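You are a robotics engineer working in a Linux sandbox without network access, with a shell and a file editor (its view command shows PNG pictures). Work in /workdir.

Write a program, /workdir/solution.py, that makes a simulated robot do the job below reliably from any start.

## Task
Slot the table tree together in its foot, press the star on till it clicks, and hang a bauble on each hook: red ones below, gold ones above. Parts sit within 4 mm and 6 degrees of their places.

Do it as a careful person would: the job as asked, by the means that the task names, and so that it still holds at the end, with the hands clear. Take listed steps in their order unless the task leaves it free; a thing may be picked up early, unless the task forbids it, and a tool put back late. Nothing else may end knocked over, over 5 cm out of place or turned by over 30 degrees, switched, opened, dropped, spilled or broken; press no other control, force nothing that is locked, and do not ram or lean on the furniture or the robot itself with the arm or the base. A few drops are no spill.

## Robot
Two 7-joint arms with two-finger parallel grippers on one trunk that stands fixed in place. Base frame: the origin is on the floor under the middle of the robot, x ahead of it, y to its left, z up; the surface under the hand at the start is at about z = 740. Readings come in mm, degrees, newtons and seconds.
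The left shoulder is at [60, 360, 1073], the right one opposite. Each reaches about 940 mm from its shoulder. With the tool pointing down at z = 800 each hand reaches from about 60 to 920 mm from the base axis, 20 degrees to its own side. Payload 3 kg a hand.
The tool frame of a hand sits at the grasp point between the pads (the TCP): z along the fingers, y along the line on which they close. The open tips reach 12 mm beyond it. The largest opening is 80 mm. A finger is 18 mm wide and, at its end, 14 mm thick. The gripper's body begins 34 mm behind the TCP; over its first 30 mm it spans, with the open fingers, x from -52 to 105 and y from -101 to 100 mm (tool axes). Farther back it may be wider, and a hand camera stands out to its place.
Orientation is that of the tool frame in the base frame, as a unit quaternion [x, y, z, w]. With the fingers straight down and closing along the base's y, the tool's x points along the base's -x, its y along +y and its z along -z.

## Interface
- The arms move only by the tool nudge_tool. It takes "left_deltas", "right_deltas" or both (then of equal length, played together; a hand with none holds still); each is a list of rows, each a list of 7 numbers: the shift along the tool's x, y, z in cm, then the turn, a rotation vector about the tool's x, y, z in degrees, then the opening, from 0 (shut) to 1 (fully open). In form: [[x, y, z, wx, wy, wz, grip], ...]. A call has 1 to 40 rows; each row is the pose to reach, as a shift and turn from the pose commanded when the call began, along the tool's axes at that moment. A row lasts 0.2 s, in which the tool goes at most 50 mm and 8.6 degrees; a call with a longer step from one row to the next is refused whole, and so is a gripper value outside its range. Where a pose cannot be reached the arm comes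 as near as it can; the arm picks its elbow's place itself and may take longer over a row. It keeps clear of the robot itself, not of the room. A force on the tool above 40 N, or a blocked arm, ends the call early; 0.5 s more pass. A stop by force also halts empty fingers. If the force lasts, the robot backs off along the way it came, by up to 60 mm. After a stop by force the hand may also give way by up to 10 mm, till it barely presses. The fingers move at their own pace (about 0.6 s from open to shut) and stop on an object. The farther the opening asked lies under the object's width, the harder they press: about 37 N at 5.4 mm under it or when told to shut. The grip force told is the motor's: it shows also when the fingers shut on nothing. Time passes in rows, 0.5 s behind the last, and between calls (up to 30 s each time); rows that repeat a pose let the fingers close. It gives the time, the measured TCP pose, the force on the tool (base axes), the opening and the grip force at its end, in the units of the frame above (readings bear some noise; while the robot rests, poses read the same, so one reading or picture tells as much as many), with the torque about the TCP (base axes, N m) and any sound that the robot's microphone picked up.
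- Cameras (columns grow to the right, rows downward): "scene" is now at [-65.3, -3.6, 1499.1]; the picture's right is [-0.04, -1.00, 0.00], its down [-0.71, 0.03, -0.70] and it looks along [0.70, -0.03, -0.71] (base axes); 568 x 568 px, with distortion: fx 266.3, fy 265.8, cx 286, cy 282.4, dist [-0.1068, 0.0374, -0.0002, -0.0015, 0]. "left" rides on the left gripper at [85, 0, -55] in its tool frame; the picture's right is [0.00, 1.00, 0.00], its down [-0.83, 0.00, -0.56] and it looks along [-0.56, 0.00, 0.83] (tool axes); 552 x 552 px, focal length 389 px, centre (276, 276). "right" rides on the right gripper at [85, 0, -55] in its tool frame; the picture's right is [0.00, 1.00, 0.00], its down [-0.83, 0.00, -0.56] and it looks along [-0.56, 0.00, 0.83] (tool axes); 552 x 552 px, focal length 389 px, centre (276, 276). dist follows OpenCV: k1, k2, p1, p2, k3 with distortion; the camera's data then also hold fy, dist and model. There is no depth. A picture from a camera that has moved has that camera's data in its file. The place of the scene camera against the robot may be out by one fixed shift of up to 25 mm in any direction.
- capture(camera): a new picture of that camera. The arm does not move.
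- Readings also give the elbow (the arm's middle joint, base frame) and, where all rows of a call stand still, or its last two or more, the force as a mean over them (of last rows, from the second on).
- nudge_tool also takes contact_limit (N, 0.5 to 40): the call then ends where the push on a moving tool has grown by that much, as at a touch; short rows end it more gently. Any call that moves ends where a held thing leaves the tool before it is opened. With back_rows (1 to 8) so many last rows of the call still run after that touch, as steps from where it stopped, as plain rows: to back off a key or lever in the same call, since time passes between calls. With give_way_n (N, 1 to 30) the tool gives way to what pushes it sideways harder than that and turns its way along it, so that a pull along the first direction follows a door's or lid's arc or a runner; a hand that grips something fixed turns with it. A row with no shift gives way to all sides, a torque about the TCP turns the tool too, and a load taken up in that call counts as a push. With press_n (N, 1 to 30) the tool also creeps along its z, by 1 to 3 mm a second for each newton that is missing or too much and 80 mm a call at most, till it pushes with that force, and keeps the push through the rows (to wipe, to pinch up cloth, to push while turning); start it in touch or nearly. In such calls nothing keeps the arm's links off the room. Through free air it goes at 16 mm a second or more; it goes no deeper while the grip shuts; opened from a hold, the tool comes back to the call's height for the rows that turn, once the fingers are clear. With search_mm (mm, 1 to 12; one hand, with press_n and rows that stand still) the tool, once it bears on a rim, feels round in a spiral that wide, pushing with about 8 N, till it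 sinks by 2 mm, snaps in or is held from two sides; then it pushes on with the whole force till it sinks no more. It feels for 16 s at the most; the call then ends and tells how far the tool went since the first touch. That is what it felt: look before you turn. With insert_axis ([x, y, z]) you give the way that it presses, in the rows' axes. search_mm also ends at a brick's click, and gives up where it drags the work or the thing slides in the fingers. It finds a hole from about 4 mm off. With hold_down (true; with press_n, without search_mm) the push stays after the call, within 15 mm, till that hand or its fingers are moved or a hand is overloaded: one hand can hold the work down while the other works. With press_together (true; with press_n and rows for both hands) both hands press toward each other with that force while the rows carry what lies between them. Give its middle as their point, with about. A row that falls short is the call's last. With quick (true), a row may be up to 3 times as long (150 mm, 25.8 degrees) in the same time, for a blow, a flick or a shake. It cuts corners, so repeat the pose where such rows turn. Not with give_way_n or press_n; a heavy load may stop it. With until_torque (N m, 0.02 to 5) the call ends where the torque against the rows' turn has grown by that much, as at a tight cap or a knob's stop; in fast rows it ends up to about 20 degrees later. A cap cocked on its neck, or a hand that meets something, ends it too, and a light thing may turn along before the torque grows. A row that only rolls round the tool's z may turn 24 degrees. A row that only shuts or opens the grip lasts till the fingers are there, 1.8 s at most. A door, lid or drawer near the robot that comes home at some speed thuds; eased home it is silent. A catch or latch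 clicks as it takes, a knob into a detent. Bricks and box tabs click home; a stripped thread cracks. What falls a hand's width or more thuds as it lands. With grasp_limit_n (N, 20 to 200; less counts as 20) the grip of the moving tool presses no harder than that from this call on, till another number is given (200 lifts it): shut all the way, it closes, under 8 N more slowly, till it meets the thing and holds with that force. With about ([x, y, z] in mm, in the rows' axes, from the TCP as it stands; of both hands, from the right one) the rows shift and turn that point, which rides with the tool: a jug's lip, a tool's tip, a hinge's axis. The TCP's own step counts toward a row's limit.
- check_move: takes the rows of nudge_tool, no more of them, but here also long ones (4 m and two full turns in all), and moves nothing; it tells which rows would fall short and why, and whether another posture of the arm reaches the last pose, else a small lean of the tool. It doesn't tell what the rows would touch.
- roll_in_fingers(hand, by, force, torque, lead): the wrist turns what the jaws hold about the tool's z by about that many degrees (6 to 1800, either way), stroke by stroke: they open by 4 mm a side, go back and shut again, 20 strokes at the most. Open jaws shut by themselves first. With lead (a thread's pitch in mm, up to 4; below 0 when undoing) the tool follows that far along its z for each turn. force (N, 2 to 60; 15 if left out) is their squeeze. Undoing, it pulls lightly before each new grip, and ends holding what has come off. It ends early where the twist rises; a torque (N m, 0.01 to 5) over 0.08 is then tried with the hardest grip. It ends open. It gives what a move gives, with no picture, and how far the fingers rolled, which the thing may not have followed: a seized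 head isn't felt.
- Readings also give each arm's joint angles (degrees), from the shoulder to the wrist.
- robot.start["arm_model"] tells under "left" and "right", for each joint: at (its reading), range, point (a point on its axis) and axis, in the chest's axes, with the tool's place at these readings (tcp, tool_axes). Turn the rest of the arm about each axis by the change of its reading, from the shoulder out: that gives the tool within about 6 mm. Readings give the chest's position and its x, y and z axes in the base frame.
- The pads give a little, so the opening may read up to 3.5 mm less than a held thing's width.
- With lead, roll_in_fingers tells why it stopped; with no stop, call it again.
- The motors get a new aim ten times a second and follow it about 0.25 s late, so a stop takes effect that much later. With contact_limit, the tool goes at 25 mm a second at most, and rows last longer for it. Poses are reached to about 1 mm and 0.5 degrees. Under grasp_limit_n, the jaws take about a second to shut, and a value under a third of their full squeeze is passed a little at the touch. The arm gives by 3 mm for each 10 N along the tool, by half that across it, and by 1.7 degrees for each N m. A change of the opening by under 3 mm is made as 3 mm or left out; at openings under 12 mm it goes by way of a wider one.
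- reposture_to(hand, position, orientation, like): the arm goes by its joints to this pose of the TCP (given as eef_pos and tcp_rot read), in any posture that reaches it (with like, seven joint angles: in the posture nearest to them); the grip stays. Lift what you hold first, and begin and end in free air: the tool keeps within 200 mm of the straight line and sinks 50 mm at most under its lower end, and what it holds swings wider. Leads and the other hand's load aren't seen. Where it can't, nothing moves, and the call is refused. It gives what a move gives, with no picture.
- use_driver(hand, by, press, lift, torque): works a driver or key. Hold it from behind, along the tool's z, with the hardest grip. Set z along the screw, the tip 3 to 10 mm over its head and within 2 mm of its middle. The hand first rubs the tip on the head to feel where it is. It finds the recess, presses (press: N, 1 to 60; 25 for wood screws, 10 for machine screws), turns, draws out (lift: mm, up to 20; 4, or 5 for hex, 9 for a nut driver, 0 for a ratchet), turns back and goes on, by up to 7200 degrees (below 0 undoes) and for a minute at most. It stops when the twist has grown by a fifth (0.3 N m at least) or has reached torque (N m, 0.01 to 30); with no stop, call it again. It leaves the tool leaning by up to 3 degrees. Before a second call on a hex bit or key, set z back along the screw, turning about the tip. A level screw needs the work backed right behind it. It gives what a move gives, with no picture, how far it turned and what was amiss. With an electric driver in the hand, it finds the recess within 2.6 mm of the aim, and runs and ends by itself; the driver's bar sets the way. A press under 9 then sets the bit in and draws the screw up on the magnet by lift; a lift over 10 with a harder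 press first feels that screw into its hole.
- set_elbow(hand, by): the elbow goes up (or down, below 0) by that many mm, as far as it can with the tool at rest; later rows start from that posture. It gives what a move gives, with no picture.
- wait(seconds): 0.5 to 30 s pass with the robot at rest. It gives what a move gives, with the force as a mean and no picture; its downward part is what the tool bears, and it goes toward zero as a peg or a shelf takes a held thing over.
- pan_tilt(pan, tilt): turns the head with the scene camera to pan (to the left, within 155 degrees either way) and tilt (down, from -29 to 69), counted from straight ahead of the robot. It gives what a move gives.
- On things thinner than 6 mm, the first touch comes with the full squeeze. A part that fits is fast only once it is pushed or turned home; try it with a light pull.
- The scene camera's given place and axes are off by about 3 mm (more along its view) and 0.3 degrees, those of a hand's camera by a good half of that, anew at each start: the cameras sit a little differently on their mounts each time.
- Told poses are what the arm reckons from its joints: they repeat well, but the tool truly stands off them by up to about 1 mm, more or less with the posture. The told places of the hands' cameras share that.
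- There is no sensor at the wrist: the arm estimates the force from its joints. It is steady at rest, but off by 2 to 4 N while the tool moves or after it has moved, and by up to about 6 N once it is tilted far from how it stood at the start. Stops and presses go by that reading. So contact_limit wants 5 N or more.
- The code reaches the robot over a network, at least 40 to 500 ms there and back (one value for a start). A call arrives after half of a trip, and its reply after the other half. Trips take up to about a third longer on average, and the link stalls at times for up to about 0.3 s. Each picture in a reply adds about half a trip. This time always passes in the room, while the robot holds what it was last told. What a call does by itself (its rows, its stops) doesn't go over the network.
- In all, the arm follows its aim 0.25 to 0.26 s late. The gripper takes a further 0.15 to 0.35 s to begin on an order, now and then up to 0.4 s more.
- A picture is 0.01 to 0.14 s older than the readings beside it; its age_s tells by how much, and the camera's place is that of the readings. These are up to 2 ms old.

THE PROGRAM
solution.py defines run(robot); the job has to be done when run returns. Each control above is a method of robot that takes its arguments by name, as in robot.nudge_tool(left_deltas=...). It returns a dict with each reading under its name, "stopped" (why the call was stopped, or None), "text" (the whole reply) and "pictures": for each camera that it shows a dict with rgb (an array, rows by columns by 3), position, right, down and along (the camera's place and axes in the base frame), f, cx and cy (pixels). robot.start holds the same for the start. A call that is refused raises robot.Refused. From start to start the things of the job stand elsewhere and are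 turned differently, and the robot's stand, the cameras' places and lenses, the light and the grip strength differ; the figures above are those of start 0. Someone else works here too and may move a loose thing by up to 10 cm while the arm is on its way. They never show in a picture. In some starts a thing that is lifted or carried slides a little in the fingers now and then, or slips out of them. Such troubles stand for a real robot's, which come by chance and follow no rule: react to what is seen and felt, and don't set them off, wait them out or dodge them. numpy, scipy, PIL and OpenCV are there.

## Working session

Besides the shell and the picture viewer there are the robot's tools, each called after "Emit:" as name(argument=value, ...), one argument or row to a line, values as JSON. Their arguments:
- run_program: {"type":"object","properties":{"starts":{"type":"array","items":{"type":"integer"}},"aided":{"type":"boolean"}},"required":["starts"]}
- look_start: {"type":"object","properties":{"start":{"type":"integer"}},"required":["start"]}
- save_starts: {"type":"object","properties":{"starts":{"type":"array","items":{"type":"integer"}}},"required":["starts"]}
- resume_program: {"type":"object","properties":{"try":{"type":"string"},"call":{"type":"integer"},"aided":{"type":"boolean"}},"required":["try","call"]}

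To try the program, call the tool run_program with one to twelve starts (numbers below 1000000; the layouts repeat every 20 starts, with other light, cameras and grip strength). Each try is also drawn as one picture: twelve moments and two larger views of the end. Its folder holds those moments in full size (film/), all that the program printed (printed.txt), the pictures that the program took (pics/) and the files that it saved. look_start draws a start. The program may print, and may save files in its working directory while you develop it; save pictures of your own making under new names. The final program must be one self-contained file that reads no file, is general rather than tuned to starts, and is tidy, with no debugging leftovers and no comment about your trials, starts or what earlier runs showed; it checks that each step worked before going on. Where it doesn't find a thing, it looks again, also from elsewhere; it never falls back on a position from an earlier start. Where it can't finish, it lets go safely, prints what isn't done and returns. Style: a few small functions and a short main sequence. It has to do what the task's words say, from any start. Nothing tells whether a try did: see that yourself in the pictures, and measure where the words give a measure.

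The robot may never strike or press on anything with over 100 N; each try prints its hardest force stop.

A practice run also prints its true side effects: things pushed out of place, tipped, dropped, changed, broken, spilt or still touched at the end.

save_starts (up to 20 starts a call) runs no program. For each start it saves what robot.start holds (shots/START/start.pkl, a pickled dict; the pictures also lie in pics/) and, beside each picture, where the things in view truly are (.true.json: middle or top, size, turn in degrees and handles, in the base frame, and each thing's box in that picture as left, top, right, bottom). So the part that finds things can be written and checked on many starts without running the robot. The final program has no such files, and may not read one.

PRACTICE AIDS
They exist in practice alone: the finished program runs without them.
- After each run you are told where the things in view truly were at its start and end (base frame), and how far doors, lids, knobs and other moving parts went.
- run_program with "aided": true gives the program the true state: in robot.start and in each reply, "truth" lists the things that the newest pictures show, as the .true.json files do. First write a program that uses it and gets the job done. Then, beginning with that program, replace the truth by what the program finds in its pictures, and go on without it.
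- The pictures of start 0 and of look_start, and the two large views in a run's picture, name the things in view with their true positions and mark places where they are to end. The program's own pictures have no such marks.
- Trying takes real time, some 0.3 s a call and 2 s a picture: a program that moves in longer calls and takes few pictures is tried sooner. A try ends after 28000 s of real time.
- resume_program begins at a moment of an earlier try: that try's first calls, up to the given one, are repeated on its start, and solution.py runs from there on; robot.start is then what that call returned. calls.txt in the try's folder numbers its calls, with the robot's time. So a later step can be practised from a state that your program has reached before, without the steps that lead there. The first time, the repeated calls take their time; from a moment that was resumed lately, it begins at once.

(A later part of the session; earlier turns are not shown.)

```bash
cd /workdir && ls && wc -l src/*.py && cat src/a_geometry.py src/b_vision.py
```

```text
build.py
dev
pics
runs
shots
solution.py
src
start0
tab.py
  212 src/a_geometry.py
  220 src/b_vision.py
  188 src/c_arm.py
  127 src/d_find.py
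  145 src/e_tree.py
   76 src/f_star.py
  130 src/g_baubles.py
   74 src/h_main.py
 1172 total
"""Slots the table tree together, presses its star on and hangs its six baubles.

Lengths are in mm and angles in degrees. A pose is a 4 x 4 matrix in the base frame.
"""
import itertools

import cv2
import numpy as np
from scipy.spatial.transform import Rotation

# ---------------------------------------------------------------- geometry

X, Y, Z = np.eye(3)
CORNERS = np.array(list(itertools.product((-1, 1), repeat=3)))


def unit(v):
    return v / np.linalg.norm(v, axis=-1, keepdims=True)


def heading(angle):
    return np.array([np.cos(np.radians(angle)), np.sin(np.radians(angle)), 0.0])


def bearing(v):
    return np.degrees(np.arctan2(v[1], v[0]))


def wrap(angle, period=360):
    return (angle + period / 2) % period - period / 2


def pose(place=(0, 0, 0), turn=(0, 0, 0)):
    """The pose with this place and this rotation vector."""
    T = np.eye(4)
    T[:3, :3] = Rotation.from_rotvec(np.radians(turn)).as_matrix()
    T[:3, 3] = place
    return T


def upright(place, yaw):
    return pose(place, yaw * Z)


def place_of(T):
    return T[:3, 3]


def yaw_of(T):
    return bearing(T[:3, 0])


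def turn_of(T):
    return np.degrees(Rotation.from_matrix(T[:3, :3]).as_rotvec())


def tilt_of(T):
    return np.degrees(np.arccos(np.clip(T[2, 2], -1, 1)))


def inverse(T):
    return np.linalg.inv(T)


def carry(T, points):
    return points @ T[:3, :3].T + T[:3, 3]


def shifted(T, by):
    return pose(by) @ T


def turned(T, angle, pivot):
    """This pose, turned about the upright through the pivot."""
    return upright(pivot, angle) @ shifted(T, -pivot)


def apart(A, B):
    """Distance and angle between two poses."""
    D = inverse(A) @ B
    return np.linalg.norm(place_of(D)), np.linalg.norm(turn_of(D))


def between(start, ways, step, turn):
    """Poses from start through ways, at most step mm and turn degrees apart."""
    out = []
    for goal in ways:
        far, angle = apart(start, goal)
        D = inverse(start) @ goal
        n = int(max(1, np.ceil(far / step), np.ceil(angle / turn)))
        out += [start @ pose(place_of(D) * k / n, turn_of(D) * k / n) for k in range(1, n + 1)]
        start = goal
    return out


def tool(place, yaw, lean):
    """Tool pose that faces yaw with the camera behind, the fingers swung forward from straight down by lean."""
    return upright(place, yaw) @ pose(turn=(180 - lean) * Y)


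# ---------------------------------------------------------------- the parts

class Sheet:
    """An outline in the x-z plane with a thickness along y, told from its surroundings by a colour."""

    def __init__(self, loops, thickness, colour, spacing, face_only=False):
        self.loops = [np.insert(np.array(loop, float), 1, 0, axis=1) for loop in loops]
        self.half, self.colour, self.face_only = thickness / 2, colour, face_only
        points, along = [], []
        for loop in self.loops:
            for a, b in zip(loop, np.roll(loop, -1, axis=0)):
                n = max(1, int(np.linalg.norm(b - a) / spacing))
                points += [a + (b - a) * (k + 0.5) / n for k in range(n)]
                along += [unit(b - a)] * n
        self.points, self.along = np.array(points), np.array(along)
        self.outward = np.cross(Y, self.along)
        self.bulk = np.vstack([self.loops[0] + side * self.half * Y for side in (1, -1)])

    def edges(self, eye):
        """Points of the outline as seen from eye, with its direction and the way out of the colour."""
        side = np.full(len(self.points), np.sign(eye[1]))
        if not self.face_only:
            side[np.sum((eye - self.points) * self.outward, axis=1) > 0] *= -1
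        points = self.points + np.outer(side * self.half, Y)
        facing = np.abs(unit(eye - points)[:, 1]) > (0.12 if self.face_only else 0)
        return points[facing], self.along[facing], self.outward[facing]


class Ball:
    def __init__(self, radius, colour):
        self.radius, self.colour, self.bulk = radius, colour, 0.85 * radius * CORNERS

    def edges(self, eye):
        sight, sine = unit(eye), self.radius / np.linalg.norm(eye)
        a = unit(np.cross(sight, [0.31, 0.17, 0.93]))
        b = np.cross(sight, a)
        angles = np.linspace(0, 2 * np.pi, 48, endpoint=False)[:, None]
        outward = a * np.cos(angles) + b * np.sin(angles)
        return self.radius * (sine * sight + np.sqrt(1 - sine ** 2) * outward), np.cross(sight, outward), outward


class Tube:
    """The lower end of an upright tube, seen from above or from the side."""

    def __init__(self, radius, height, colour):
        self.radius, self.height, self.colour = radius, height, colour
        self.bulk = CORNERS * (radius, radius, height) + height * Z

    def edges(self, eye):
        wide = np.degrees(np.arccos(self.radius / np.linalg.norm(eye[:2])))
        sides = [(heading(bearing(eye) + a), z) for a in (wide, -wide) for z in np.arange(1.5, self.height, 0.7)]
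        rim = [heading(bearing(eye) + a) for a in range(-50, 51, 10)]
        edges = [(self.radius * out + z * Z, Z, out) for out, z in sides]
        edges += [(self.radius * out, np.cross(Z, out), -Z) for out in rim]
        return map(np.array, zip(*edges))


def mirrored(right, left):
    return right + [(-x, z) for x, z in reversed(left)]


def circle(radius, n):
    return [tuple(radius * heading(360 * k / n)[:2]) for k in range(n)]


def hook(tip, z):
    return [(tip, z), (tip, z + 7), (tip - 3, z + 7), (tip - 3, z + 4), (tip - 11, z + 4), (tip - 11, z + 7)]


# A half's frame lies under the middle of its trunk, with x toward its hooks.
TRUNK, CROWN = [(20.5, 0), (22, 2), (22, 66)], [(18, 166), (34, 166), (7, 200)]
HOOKED = TRUNK + hook(83.5, 66) + [(57.8, 73), (26, 126)] + hook(69.5, 126) + [(42.75, 133)] + CROWN
PLAIN = TRUNK + [(62, 66), (26, 126), (48, 126)] + CROWN
TOP_SLOT, LOW_SLOT = [(4.8, 200), (2.8, 196), (2.8, 100)], [(2.8, 100), (2.8, 4), (4.8, 0)]
PEG = [(2.5, 200), (2.5, 211), (1.5, 212)]
FOUR = Sheet([mirrored(HOOKED + TOP_SLOT, HOOKED + TOP_SLOT)], 5, 'green', 3, True)
TWO = Sheet([mirrored(LOW_SLOT + HOOKED + PEG, LOW_SLOT + PLAIN + PEG)], 5, 'green', 3, True)
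NOTCH = {'red': np.array([76.5, 0, 70]), 'gold': np.array([62.5, 0, 130])}
TREE_TOP, PEG_TOP = 200, 212

# The rack's frame lies under its middle, level with the floor of its slots.
RACK_HALF, RACK_DEPTH = np.array([105, 85]), 12
IN_RACK = {FOUR: pose((16, 40, 0)), TWO: pose((-16, -40, 0))}
IN_FOOT = {FOUR: pose(), TWO: pose(turn=-90 * Z)}

# The foot's frame lies in the middle of its cross, level with the floor of its slots.
FOOT_HALF, FOOT_DEPTH = 50, 15
CROSS = [(2.75, -22.5), (2.75, -2.75), (22.5, -2.75), (22.5, 2.75), (2.75, 2.75), (2.75, 22.5)]
FOOT_TOP = Sheet([mirrored([(50, -50), (50, 50)], [(50, -50), (50, 50)]), mirrored(CROSS, CROSS)[::-1]],
                 0, 'white', 2.5, True)

# The star's frame lies under its socket; a bauble's lies in its ball, with x along its ring's axis.
STAR_POINTS = [tuple((10.8 if k % 2 == 0 else 24) * heading(36 * k - 90)[:2] + (0, 34)) for k in range(10)]
STAR, SOCKET = Sheet([STAR_POINTS], 8, 'gold', 2), Tube(7, 11, 'gold')
RING = Sheet([circle(10, 32), circle(7.5, 24)[::-1]], 3, 'gold', 3)
RING_HOLE, BALL_DROP, BALL_RADIUS = 7.5, 23.3, 12.8
BALLS = {colour: Ball(BALL_RADIUS, colour) for colour in NOTCH}

# A model is a list of shapes, each with its pose in the thing's frame.
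FOOT_MODEL = [(FOOT_TOP, pose((0, 0, FOOT_DEPTH), 90 * X))]
TABLE_Z = 740
RACK_Z, FOOT_Z, BALL_Z, STAR_Z = TABLE_Z + 4, TABLE_Z + 6, TABLE_Z + 26, TABLE_Z + 16


def model(*shapes):
    return [(shape, pose()) for shape in shapes]


def bauble_model(colour):
    return [(BALLS[colour], pose()), (RING, pose(BALL_DROP * Z, 90 * Z))]


# ---------------------------------------------------------------- vision

CONTRAST = {'green': 0.10, 'white': 0.10, 'gold': 0.08, 'red': 0.15}


class View:
    """A picture, its camera and a map for each colour of the parts."""

    def __init__(self, picture, mount=None):
        axes = Rotation.from_matrix(np.transpose([picture[k] for k in ('right', 'down', 'along')]))
        self.told = pose(picture['position'], np.degrees(axes.as_rotvec()))
        self.pose = self.told if mount is None else self.told @ mount
        self.focal = np.array([picture['f'], picture.get('fy', picture['f'])])
        self.centre = np.array([picture['cx'], picture['cy']]) - 0.5
        self.dist = np.array(picture.get('dist', np.zeros(5)), float)
        rgb = cv2.GaussianBlur(np.asarray(picture['rgb'], np.float32), (0, 0), 0.6)
        r, g, b = cv2.split(np.log(rgb + 8))
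        self.maps = {'green': -rgb[..., 0] / 128, 'white': rgb[..., 2] / 128,
                     'red': r - g, 'gold': g - b - 0.6 * (r - g)}
        self.masks = {'green': (r - g < -0.13) & (g - b > 0.13),
                      'white': (np.abs(r - b) < 0.3) & (rgb[..., 2] > 60),
                      'red': r - g > 0.62, 'gold': (self.maps['gold'] > 0.39) & (r - g > -0.05)}
        self.tinged = dict(self.masks, green=(r - g < 0.1) & (g - b > 0.1))
        self.blind = np.zeros(rgb.shape[:2], np.uint8)

    def project(self, points, camera=None):
        camera = self.pose if camera is None else camera
        p = (points - place_of(camera)) @ camera[:3, :3]
        x, y = np.moveaxis(p[..., :2] / np.maximum(p[..., 2:], 5), -1, 0)
        if self.dist.any():
            k1, k2, p1, p2, k3 = self.dist
            s = np.minimum(x * x + y * y, 3)
            g = 1 + s * (k1 + s * (k2 + s * k3))
            x, y = x * g + 2 * p1 * x * y + p2 * (s + 2 * x * x), y * g + p1 * (s + 2 * y * y) + 2 * p2 * x * y
        return np.stack([x, y], axis=-1) * self.focal + self.centre

    def at_height(self, pixel, z):
        """The point at height z that shows at this pixel."""
        xy = (np.array(pixel, float) - self.centre) / self.focal
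        xy = cv2.undistortPoints(xy.reshape(1, 1, 2), np.eye(3), self.dist).ravel()
        ray = self.pose[:3, :3] @ np.append(xy, 1)
        return place_of(self.pose) + ray * (z - self.pose[2, 3]) / min(ray[2], -1e-3)

    def scale(self, point):
        """Pixels per mm at this point."""
        return self.focal[0] / max((point - place_of(self.pose)) @ self.pose[:3, 2], 20)

    def silhouette(self, sheet, T):
        mask = np.zeros_like(self.blind)
        front, back = (self.project(carry(T, sheet.loops[0] + side * sheet.half * Y)) for side in (1, -1))
        for polygon in (front, back, (front + back) / 2):
            cv2.fillPoly(mask, [np.int32(polygon.round())], 1)
        return mask

    def hide(self, points):
        """Marks the convex hull of these points as covered."""
        cv2.fillPoly(self.blind, [cv2.convexHull(np.int32(self.project(points)))], 1)

    def hide_thing(self, shapes, T):
        for shape, local in shapes:
            self.hide(carry(T @ local, shape.bulk[:, None] + 2 * CORNERS).reshape(-1, 3))


def sample(image, pixels, border=0.0):
    pixels = np.float32(pixels)
    grid = pixels.reshape(len(pixels), -1, 2)
    values = cv2.remap(np.float32(image), grid[..., 0], grid[..., 1], cv2.INTER_LINEAR, borderValue=border)
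    return values.reshape(pixels.shape[:-1])


def in_sight(view, points, covers):
    """Which points lie in the picture, free of the fingers, of the table and of the covering sheets."""
    pixels = view.project(points)
    free = sample(view.blind, pixels, 1.0) == 0
    free &= np.all((pixels > 3) & (pixels < np.array(view.blind.shape[::-1]) - 4), axis=1)
    for sheet, T in covers:
        eye, y = carry(inverse(T), place_of(view.pose))[1], carry(inverse(T), points)[:, 1]
        behind = (y * eye < 0) | (np.abs(y) < 8) | (abs(eye) < 8)
        free &= ~(behind & (sample(cv2.dilate(view.silhouette(sheet, T), np.ones((7, 7))), pixels) > 0))
    return free


def trace(view, shapes, T, reach, covers, floor):
    """Looks for the model's edges within reach (mm) of where pose T puts them.

    Gives the model's points, the edge normals in the picture, and how far along these the edge lies (or NaN).
    """
    found = [(np.zeros((0, 3)), np.zeros((0, 2)), np.zeros(0))]
    for shape, local in shapes:
        S = T @ local
        points, along, outward = shape.edges(carry(inverse(S), place_of(view.pose)))
        if not len(points):
            continue
        keep = in_sight(view, carry(S, points), covers) & (carry(S, points)[:, 2] > floor)
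        if not keep.any():
            continue
        points, along, outward = points[keep], along[keep], outward[keep]
        pixels = view.project(carry(S, points))
        tangent = unit(view.project(carry(S, points + 0.1 * along)) - pixels + 1e-9)
        normal = tangent[:, ::-1] * (1, -1)
        normal *= np.sign(np.sum((view.project(carry(S, points + 0.1 * outward)) - pixels) * normal, 1))[:, None]
        span = np.ceil(max(reach * view.scale(place_of(S)), 2))
        steps = np.arange(-span - 2.5, span + 3, 0.5)
        line = pixels[:, None] + steps[:, None] * normal[:, None]
        values = sum(sample(view.maps[shape.colour], line + k * tangent[:, None], np.nan) for k in (-1, 0, 1)) / 3
        drop = np.nan_to_num(values[:, :-4] - values[:, 4:])
        inside = sum(sample(view.tinged[shape.colour], line[:, 3:-3] - k * normal[:, None]) for k in (1, 2, 3)) > 0.4
        steps, peak = steps[3:-3], drop[:, 1:-1]
        good = (peak >= drop[:, :-2]) & (peak > drop[:, 2:]) & (peak > CONTRAST[shape.colour]) & inside
        rows, best = np.arange(len(peak)), np.argmax(good * peak / (1 + (steps / span) ** 2), axis=1)
        a, b, c = (drop[rows, best + k] for k in range(3))
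        offset = steps[best] + 0.25 * (a - c) / np.minimum(a - 2 * b + c, -1e-9)
        found.append((carry(local, points), normal,
                      np.where(good[rows, best], np.sum(pixels * normal, axis=1) + offset, np.nan)))
    return [np.concatenate(column) for column in zip(*found)]


def fit(views, shapes, guess, spread, reach, covers=(), floor=TABLE_Z, mount_spread=(0,) * 6):
    """Refines a pose on the edges in the views. Spreads tell how far each of its six parts may be off.

    Gives the pose, the share of the edges in sight that agree with it, and the mount of the views' camera.
    Blur moves all edges in or out alike, which the last of the unknowns takes up.
    """
    spread, x = np.array([*spread, *mount_spread, 0.5], float), np.zeros(13)
    free = np.flatnonzero(spread)
    cameras = [view.pose for view in views]

    def poses(x):
        v = x * spread
        return guess @ pose(v[:3], v[3:6]), pose(v[6:9], v[9:12])

    def misses(x):
        T, mount = poses(x)
        return np.concatenate([np.sum(view.project(carry(T, points), camera @ mount) * normal, axis=1) - edge
                               for view, camera, (points, normal, edge) in zip(views, cameras, traces)]) + x[12] * spread[12]

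    for share in (1, 0.7, 0.4, 0.2, 0.1):
        traces = [trace(view, shapes, poses(x)[0], reach * share, covers, floor) for view in views]
        softness = max(0.5, 0.3 * reach * share * views[0].scale(place_of(guess)))
        for _ in range(4):
            miss = misses(x)
            seen = np.isfinite(miss)
            slope = np.array([(misses(x + 1e-3 * np.eye(13)[k]) - miss)[seen] * 1e3 for k in free])
            weighted = slope / (1 + (miss[seen] / softness) ** 2) ** 2
            x[free] -= np.linalg.solve(weighted @ slope.T + np.eye(len(free)), weighted @ miss[seen] + x[free])
        for view, camera in zip(views, cameras):
            view.pose = camera @ poses(x)[1]
    agree = np.abs(misses(x)) < max(1.2, 0.7 * views[-1].scale(place_of(guess)))
    return poses(x)[0], agree.sum() / max(len(agree), 25), inverse(views[0].told) @ views[0].pose


def blobs(view, colour, z):
    """Patches of a colour near the robot: their place if they lie at height z, and their area in square mm."""
    _, _, stats, centres = cv2.connectedComponentsWithStats(np.uint8(view.masks[colour]) & (1 - view.blind))
    found = [(view.at_height(centre, z), area) for centre, area in zip(centres[1:], stats[1:, 4]) if area >= 5]
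    return [(p, area / view.scale(p) ** 2) for p, area in found if 200 < p[0] and np.hypot(*p[:2]) < 1150]


def level_grid(z, cell):
    return np.stack(np.meshgrid(np.arange(250, 1100, cell), np.arange(-550, 550, cell), z), axis=-1)[:, :, 0]


def spot_balls(view, colour):
    """Rough centres of the balls of this colour that lie about on the table."""
    grid = level_grid(BALL_Z, 2)
    disc = cv2.getStructuringElement(cv2.MORPH_ELLIPSE, (15, 15))
    filled = cv2.filter2D(sample(view.masks[colour] > view.blind, view.project(grid)), -1, disc / disc.sum())
    filled = cv2.GaussianBlur(filled, (0, 0), 1.5)
    return list(grid[(filled > 0.45) & (filled == cv2.dilate(filled, disc))])


def spot_foot(view):
    """Rough pose of the foot, a white square with a dark cross, and how well it matches."""
    cell = 2.5
    grid = level_grid(FOOT_Z + FOOT_DEPTH, cell)
    pixels = view.project(grid)
    seen = sample(1 - view.blind, pixels) > 0.99
    light = sample(view.maps['white'], pixels) * seen
    white = sample(view.masks['white'], pixels) * seen
    plan = np.stack(np.meshgrid(*[np.arange(-32, 33) * cell] * 2, 0), axis=-1)[:, :, 0]
    best = (0, None)
    for yaw in range(0, 90, 5):
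        far, near = (f(np.abs(carry(upright((0, 0, 0), -yaw), plan)[..., :2]), axis=-1) for f in (np.max, np.min))
        square = cv2.GaussianBlur(np.float32(far < FOOT_HALF), (0, 0), 1)
        cross = cv2.GaussianBlur(np.float32((far < 22.5) & (near < 2.75)), (0, 0), 1)[20:-20, 20:-20]
        score = cv2.matchTemplate(light, -cross, cv2.TM_CCOEFF_NORMED)[20:-20, 20:-20].clip(0)
        score *= cv2.matchTemplate(light + 0.5 * white, square, cv2.TM_CCOEFF_NORMED).clip(0)
        row, column = np.unravel_index(np.argmax(score), score.shape)
        if score[row, column] > best[0]:
            best = (score[row, column], upright(grid[row + 32, column + 32] - FOOT_DEPTH * Z, yaw))
    return best[1], best[0]


def spot_sheets(view, seats, z, middle):
    """Rough poses of upright sheets that stand in these seats at height z, from their colour: the likeliest first."""
    colour = next(iter(seats)).colour
    mask = np.uint8(view.masks[colour]) & (1 - view.blind)

    def overlap(x, y, yaw):
        drawn = sum(view.silhouette(sheet, upright((x, y, z), yaw) @ seat) for sheet, seat in seats.items()) > 0
        left, top, width, height = cv2.boundingRect(np.uint8(drawn))
        rim = max(width, height) // 8
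        box = np.s_[max(top - rim, 0):top + height + rim, max(left - rim, 0):left + width + rim]
        return np.count_nonzero(drawn[box] & mask[box]) / (np.count_nonzero((drawn[box] | mask[box]) > view.blind[box]) + 50)

    def climb(at):
        score, at = overlap(*at), np.array(at)
        for step in (1, 0.5, 0.25, 0.1):
            moves = step * np.vstack([np.eye(3), -np.eye(3)]) * (middle / 6, middle / 6, 16)
            while (best := max((overlap(*(at + move)), tuple(at + move)) for move in moves))[0] > score:
                score, at = best[0], np.array(best[1])
        return score, tuple(at)

    patches = sorted(blobs(view, colour, z + middle), key=lambda blob: -blob[1])[:4]
    seeds = [(*(p + middle / 3 * move)[:2], yaw) for p, _ in patches for yaw in range(0, 360, 20)
             for move in (0 * X, X, -X, Y, -Y)]
    found = sorted(map(climb, sorted(seeds, key=lambda seed: -overlap(*seed))[:8]), reverse=True)
    return [upright((x, y, z), yaw) for score, (x, y, yaw) in found if score > 0.45]
```

```bash
cd /workdir && cat src/c_arm.py src/d_find.py
```

```text
# ---------------------------------------------------------------- the arms

CLEAR_Z, LOW_Z = TABLE_Z + 290, TABLE_Z + 130
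PLAIN_POSTURE = [0, -45, 0, 160, 0, 55, 10]
CAMERA_TILT = 34.3
CAMERA = pose((85, 0, -55), -CAMERA_TILT * Y) @ pose(turn=90 * Z)
FINGER = np.array([(x, y, z) for x in (-11, 11) for y, z in ((-2, 14), (17, 14), (-2, -34), (32, -15), (32, -34))])

# Opposite corners of the boxes that hold the gripper's body, its camera, the box across from that, and the wrist.
HAND = np.array([((-21, -102, -100), (21, 102, -34)), ((21, -15, -85), (105, 15, -48)),
                 ((-52, -12, -80), (-21, 12, -46)), ((-42, -42, -272), (42, 42, -100))])
HAND_EDGES = np.array([corner for low, high in HAND for corner in itertools.product(
    (low[0], high[0]), (low[1], high[1]), np.linspace(low[2], high[2], 5))])

# The way to the wall behind the table, and how far the hand may go that way at each height: reels and a shelf stand out.
WALL, WALL_LIMIT = heading(-44), ((1055, 1095, 1320, 1390), (750, 645, 645, 500))


def wall_gap(T):
    points = carry(T, HAND_EDGES)
    return np.min(np.interp(points[:, 2], *WALL_LIMIT) - points @ WALL)


def off_wall(T):
    return shifted(T, min(wall_gap(T), 0) * WALL)


def hand_gap(T, points):
    """How far the hand at this pose stays from the points, its fingers aside."""
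    local = carry(inverse(T), np.reshape(points, (-1, 1, 3)))
    return np.linalg.norm(local - np.clip(local, HAND[:, 0], HAND[:, 1]), axis=-1).min(initial=1000)


class Trouble(Exception):
    """A step did not work."""


def require(condition, message):
    if not condition:
        raise Trouble(message)


class Arm:
    """One arm with its hand camera. While it carries a thing, held is that thing's pose in the tool's frame."""

    def __init__(self, robot, side):
        self.robot, self.side = robot, side
        sign = 1 if side == 'left' else -1
        self.shoulder, self.middle_yaw = np.array([60, 360 * sign, 1073]), -75 * sign
        self.rest = tool((370, 310 * sign, 1050), 0, 10)
        self.mount, self.opening, self.heard = pose(), 80, ''
        self.held = self.load = self.source = None
        self.read(robot.start)

    def read(self, reply):
        turn = Rotation.from_quat(reply[self.side + '_tcp_rot']).as_rotvec()
        self.pose = pose(reply[self.side + '_eef_pos'], np.degrees(turn))
        self.width, self.joints = reply[self.side + '_gripper_width'], reply[self.side + '_joint angles']
        self.heard += ''.join(line for line in reply['text'].splitlines() if line.startswith('heard'))
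        if self.width < 1.5:
            self.held = None
        return reply.get('stopped')

    def rows(self, poses):
        steps = [inverse(self.pose) @ T for T in poses]
        return {self.side + '_deltas': [[*(place_of(D) / 10).tolist(), *turn_of(D).tolist(), self.opening / 80]
                                        for D in steps]}

    def push(self, *ways, step=40, turn=8, stay=0, **options):
        """Goes through these poses, or as far as it gets. Tells why it was stopped, if it was."""
        poses = between(self.pose, ways, step, turn) + [ways[-1]] * stay
        for first in range(0, len(poses), 40):
            if stopped := self.read(self.robot.nudge_tool(**self.rows(poses[first:first + 40]), **options)):
                return stopped

    def move(self, *ways, leeway=4, **options):
        """Goes through these poses in free air, to within leeway mm of the last and half as many degrees."""
        stopped = self.push(*ways, **options)
        if not stopped and apart(self.pose, ways[-1])[0] > 0.75 * leeway:
            stopped = self.push(ways[-1], stay=1)
        far, angle = apart(self.pose, ways[-1])
        require(not stopped, stopped)
        require(max(far, 2 * angle) < leeway, f'the {self.side} hand fell short by {far:.0f} mm, {angle:.0f} degrees')

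    def jaws(self, opening):
        self.opening = opening
        self.push(self.pose, stay=3)

    def slack(self, T):
        """By how many mm this tool pose lies within the arm's stretch."""
        x, y, z = carry(inverse(T), self.shoulder) + 207 * Z
        return 719 - np.hypot(z, np.hypot(x, y) - 88)

    def roll(self, T):
        """How far this tool pose is turned from the middle of the wrist's range."""
        return wrap(bearing(T[:3, 1]) - 90 - self.middle_yaw)

    def facing(self, T):
        return bearing(place_of(T) - self.shoulder)

    def within_reach(self, T):
        """This pose, shifted till the arm is neither stretched nor folded right up, and off the wall."""
        while self.slack(T) < 15:
            T = shifted(T, 5 * unit(self.shoulder - place_of(T)))
        while self.slack(T) > 485:
            T = shifted(T, 5 * heading(self.facing(T)))
        return off_wall(T)

    def route(self, goal, height=None):
        """Poses that lead to the goal clear of the wall, by way of this height or of one that clears the tree."""
        hanging = 0 if self.held is None else np.linalg.norm(place_of(self.held))
        height = height or max(CLEAR_Z, FOOT_Z + PEG_TOP + 12 + hanging)
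        a, b = (self.within_reach(shifted(T, (height - T[2, 3]) * Z)) if T[2, 3] < height else T
                for T in (self.pose, goal))
        middle = tool((place_of(a) + place_of(b)) / 2, self.middle_yaw + (self.roll(a) + self.roll(b)) / 2, 0)
        level = between(a, [middle, b] if abs(self.roll(a) - self.roll(b)) > 140 else [b], 38, 7.5)
        return [off_wall(T) for T in between(self.pose, [a, *map(self.within_reach, level[:-1]), b, goal], 44, 8)]

    def can_follow(self, poses):
        poses = poses[::-1][::len(poses) // 40 + 1][::-1]
        return 'every row is in reach' in self.robot.check_move(**self.rows(poses))['text']

    def can_reach(self, *ways):
        return (min(min(self.slack(T) - 8, wall_gap(T)) for T in ways) > 0
                and self.can_follow(self.route(ways[0]) + list(ways[1:])))

    def go_home(self):
        """Goes to the rest pose and untwists the arm there."""
        path = self.route(self.rest)
        if not self.can_follow(path):
            path = self.route(shifted(self.pose, place_of(self.rest) - place_of(self.pose)))
        stopped = self.push(*path)
        require(not stopped, stopped)
        if apart(self.pose, self.rest)[1] > 5 or np.abs(np.subtract(self.joints, PLAIN_POSTURE)).max() > 35:
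            stopped = self.read(self.robot.reposture_to(
                hand=self.side, position=place_of(self.rest).tolist(), like=PLAIN_POSTURE,
                orientation=Rotation.from_matrix(self.rest[:3, :3]).as_quat().tolist()))
            require(not stopped, stopped)

    def travel(self, goal, height=None, then=(), **options):
        """Goes to a pose by way of this height, in a posture from which it can go on through further poses."""
        if not self.can_follow([*self.route(goal, height), *then]):
            self.go_home()
        self.move(*self.route(goal, height), stay=1, **options)

    def look(self, at_load=False):
        """A view of the hand camera with the fingers hidden, and the held thing too unless that is looked at."""
        view = View(self.robot.capture(camera=self.side)['pictures'][self.side], self.mount)
        for side in (1, -1):
            view.hide(carry(self.pose, (FINGER + self.width / 2 * Y) * (1, side, 1)))
        if self.held is not None and not at_load:
            view.hide_thing(self.load, self.pose @ self.held)
        return view

    def look_at(self, target, distance, yaw, dip, height=None):
        """A view of the target from this distance, facing yaw and looking down by dip, past what the hand holds."""
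        T = tool((0, 0, 0), yaw, 90 - CAMERA_TILT - dip)
        self.opening, sight = (80, Z) if self.held is None else (0, unit(Z + 0.3 * X))
        self.travel(self.within_reach(shifted(T, target - carry(T @ CAMERA, distance * sight))), height, leeway=40)
        return self.look()

    def take(self, thing, shapes, grasp, opening, width, height=None, then=(), entry=35 * Z):
        """Makes sure from close by that a thing is at this pose, comes in from the entry and shuts the fingers on it."""
        aside = 20 * np.sign(wrap(self.facing(thing) - self.middle_yaw) - self.roll(thing @ grasp))
        peek = turned(thing @ grasp @ pose(-60 * Z), aside, place_of(thing))
        self.opening = opening
        self.travel(self.within_reach(peek), height, [shifted(thing @ grasp, entry), thing @ grasp, *then], leeway=20)
        seen, share, _ = fit([self.look()], shapes, thing, (0.3, 0.3, 0.3, 0, 0, 0), 4)
        require(share > 0.15 and apart(seen, thing)[0] < 4, 'it is no longer where it was seen')
        self.move(shifted(thing @ grasp, entry), thing @ grasp, step=12)
        self.jaws(0)
        if not width - 3.5 < self.width < width + 1.5:
            self.let_go(opening)
            raise Trouble('the grasp missed')
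        self.held, self.load, self.source = inverse(self.pose) @ thing, shapes, self.pose

    def let_go(self, opening, away=None):
        self.jaws(opening)
        self.held = None
        self.move(self.pose @ pose(-45 * Z) if away is None else shifted(self.pose, away), step=15)

    def put_back(self):
        """Sets the held thing down where it was taken."""
        self.travel(shifted(self.source, 30 * Z))
        self.push(self.source, step=3, contact_limit=8)
        self.let_go(34)


# ---------------------------------------------------------------- finding things

SWEEP = [np.array([x, y, TABLE_Z]) for x, y in ((720, 30), (820, 230), (520, -160), (600, 200), (660, -220))]


def seek(arm, spot, near, name, height=None):
    """Looks for a thing where it is expected, then all over the table. Gives what was spotted and the view."""
    for target, distance, by in [(p, 350, height) for p in near] + [(p, 480, None) for p in SWEEP]:
        view = arm.look_at(target, distance, arm.facing(pose(target)), 55, by)
        found = spot(view)
        if found is not None:
            return found, view
    raise Trouble(f'the {name} is nowhere to be seen')


def sharpen_foot(view):
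    foot, score = spot_foot(view)
    if score > 0.2:
        foot, share, _ = fit([view], FOOT_MODEL, foot, (8, 8, 0, 0, 0, 5), 8)
        if share > 0.6:
            return foot


def find_foot(arm, near):
    """The foot's pose from views all round it, which also tell how the hand camera sits on its mount."""
    foot, view = seek(arm, sharpen_foot, near, 'foot')
    views = [view] + [arm.look_at(place_of(foot), distance, arm.facing(foot) + turn, dip)
                      for distance, turn, dip in ((320, -40, 60), (380, 0, 38), (320, 40, 60))]
    foot, share, mount = fit(views, FOOT_MODEL, foot, (5, 5, 1, 0, 0, 3), 8, mount_spread=(2, 2, 2, 0.3, 0.3, 0.3))
    require(share > 0.8, 'the views of the foot do not agree')
    arm.mount = mount
    return foot


def fit_halves(views, poses):
    """Refines the poses of halves that may cover each other. Gives them with the share of their edges found."""
    poses, shares = dict(poses), {}
    for half in list(poses) * len(poses):
        covers = [(other, T) for other, T in poses.items() if other is not half]
        poses[half], shares[half], _ = fit(views, model(half), poses[half], (5, 5, 3, 3, 1, 3), 8, covers, FOOT_Z + 18)
    return poses, min(shares.values())


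def side_views(arm, base):
    return [arm.look_at(carry(base, 100 * Z), 340, arm.facing(base) + aside, 35) for aside in (30, -30)]


def find_in_rack(arm, seats, near, foot):
    """Poses of halves that stand together in these seats, away from the foot."""
    def spot(view):
        return next((T for T in spot_sheets(view, seats, RACK_Z, 105) if apart(T, foot)[0] > 70), None)

    holder, view = seek(arm, spot, [p + 60 * Z for p in near], 'tree half')
    views = [view] + side_views(arm, holder)
    guesses = [T for T in map(spot, views) if T is not None and apart(T, holder)[0] < 60]
    tried = [fit_halves(views, {half: T @ pose(turn=turn * Z) @ seat for half, seat in seats.items()})
             for T in guesses for turn in (0, 180)]
    poses, share = max(tried, key=lambda fitted: fitted[1])
    require(share > 0.45, 'the tree halves do not show clearly')
    return poses


def spot_tree(view, tree):
    """Rough poses of the halves in the foot, after a move from these poses."""
    base = tree[FOUR]
    seats = {half: inverse(base) @ T for half, T in tree.items()}
    for T in spot_sheets(view, seats, FOOT_Z, 105):
        if apart(T, base)[0] < 130:
            moved = upright(place_of(T), yaw_of(base) + wrap(yaw_of(T) - yaw_of(base), 180 / len(tree)))
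            return {half: moved @ seat for half, seat in seats.items()}


def find_tree(arm, tree):
    """Poses of the halves that stand in the foot, given their last known ones."""
    def home(poses):
        return all(abs(T[2, 3] - FOOT_Z) < 3.5 and tilt_of(T) < 4 for T in poses.values())

    poses, share = fit_halves(side_views(arm, tree[FOUR]), tree)
    if share < 0.55 or not home(poses):
        tree, view = seek(arm, lambda view: spot_tree(view, tree), [carry(tree[FOUR], 60 * Z)], 'tree')
        poses, share = fit_halves([view] + side_views(arm, tree[FOUR]), tree)
    require(share > 0.4, 'the tree does not show clearly')
    require(home(poses), 'a half is not home')
    return poses


def spot_star(view):
    for star in spot_sheets(view, {STAR: pose()}, STAR_Z, 30):
        star, share, _ = fit([view], model(STAR), star, (4, 4, 0, 0, 0, 10), 4)
        if share > 0.55:
            return star


def find_star(arm, near):
    star, view = seek(arm, spot_star, near, 'star')
    views = [view, arm.look_at(carry(star, 30 * Z), 190, wrap(yaw_of(star) + 110, 180) + 10, 50)]
    star, share, _ = fit(views, model(STAR), star, (4, 4, 0, 2, 2, 6), 4)
    require(share > 0.5, 'the star does not show clearly')
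    return star


def spot_baubles(view):
    """The baubles in this view that stand on their board, each as its colour and its pose."""
    found = []
    for colour in NOTCH:
        for centre in spot_balls(view, colour):
            ball, share, _ = fit([view], model(BALLS[colour]), pose(centre), (4, 4, 1, 0, 0, 0), 5)
            if share > 0.4:
                rings = [fit([view], bauble_model(colour)[1:], ball @ pose(turn=yaw * Z), (0, 0, 0, 0, 0, 12), 3)
                         for yaw in range(-90, 90, 20)]
                bauble, share, _ = max(rings, key=lambda ring: ring[1])
                if share > 0.4:
                    found.append((colour, bauble))
    return found


def find_baubles(arm, colour, near, hanging):
    """The baubles in a view that shows one of this colour, apart from those that hang at the given poses."""
    def spot(view):
        for T in hanging:
            view.hide_thing(bauble_model(colour), T)
        found = spot_baubles(view)
        return found if colour in dict(found) else None

    return seek(arm, spot, near, colour + ' bauble', LOW_Z)[0]
```

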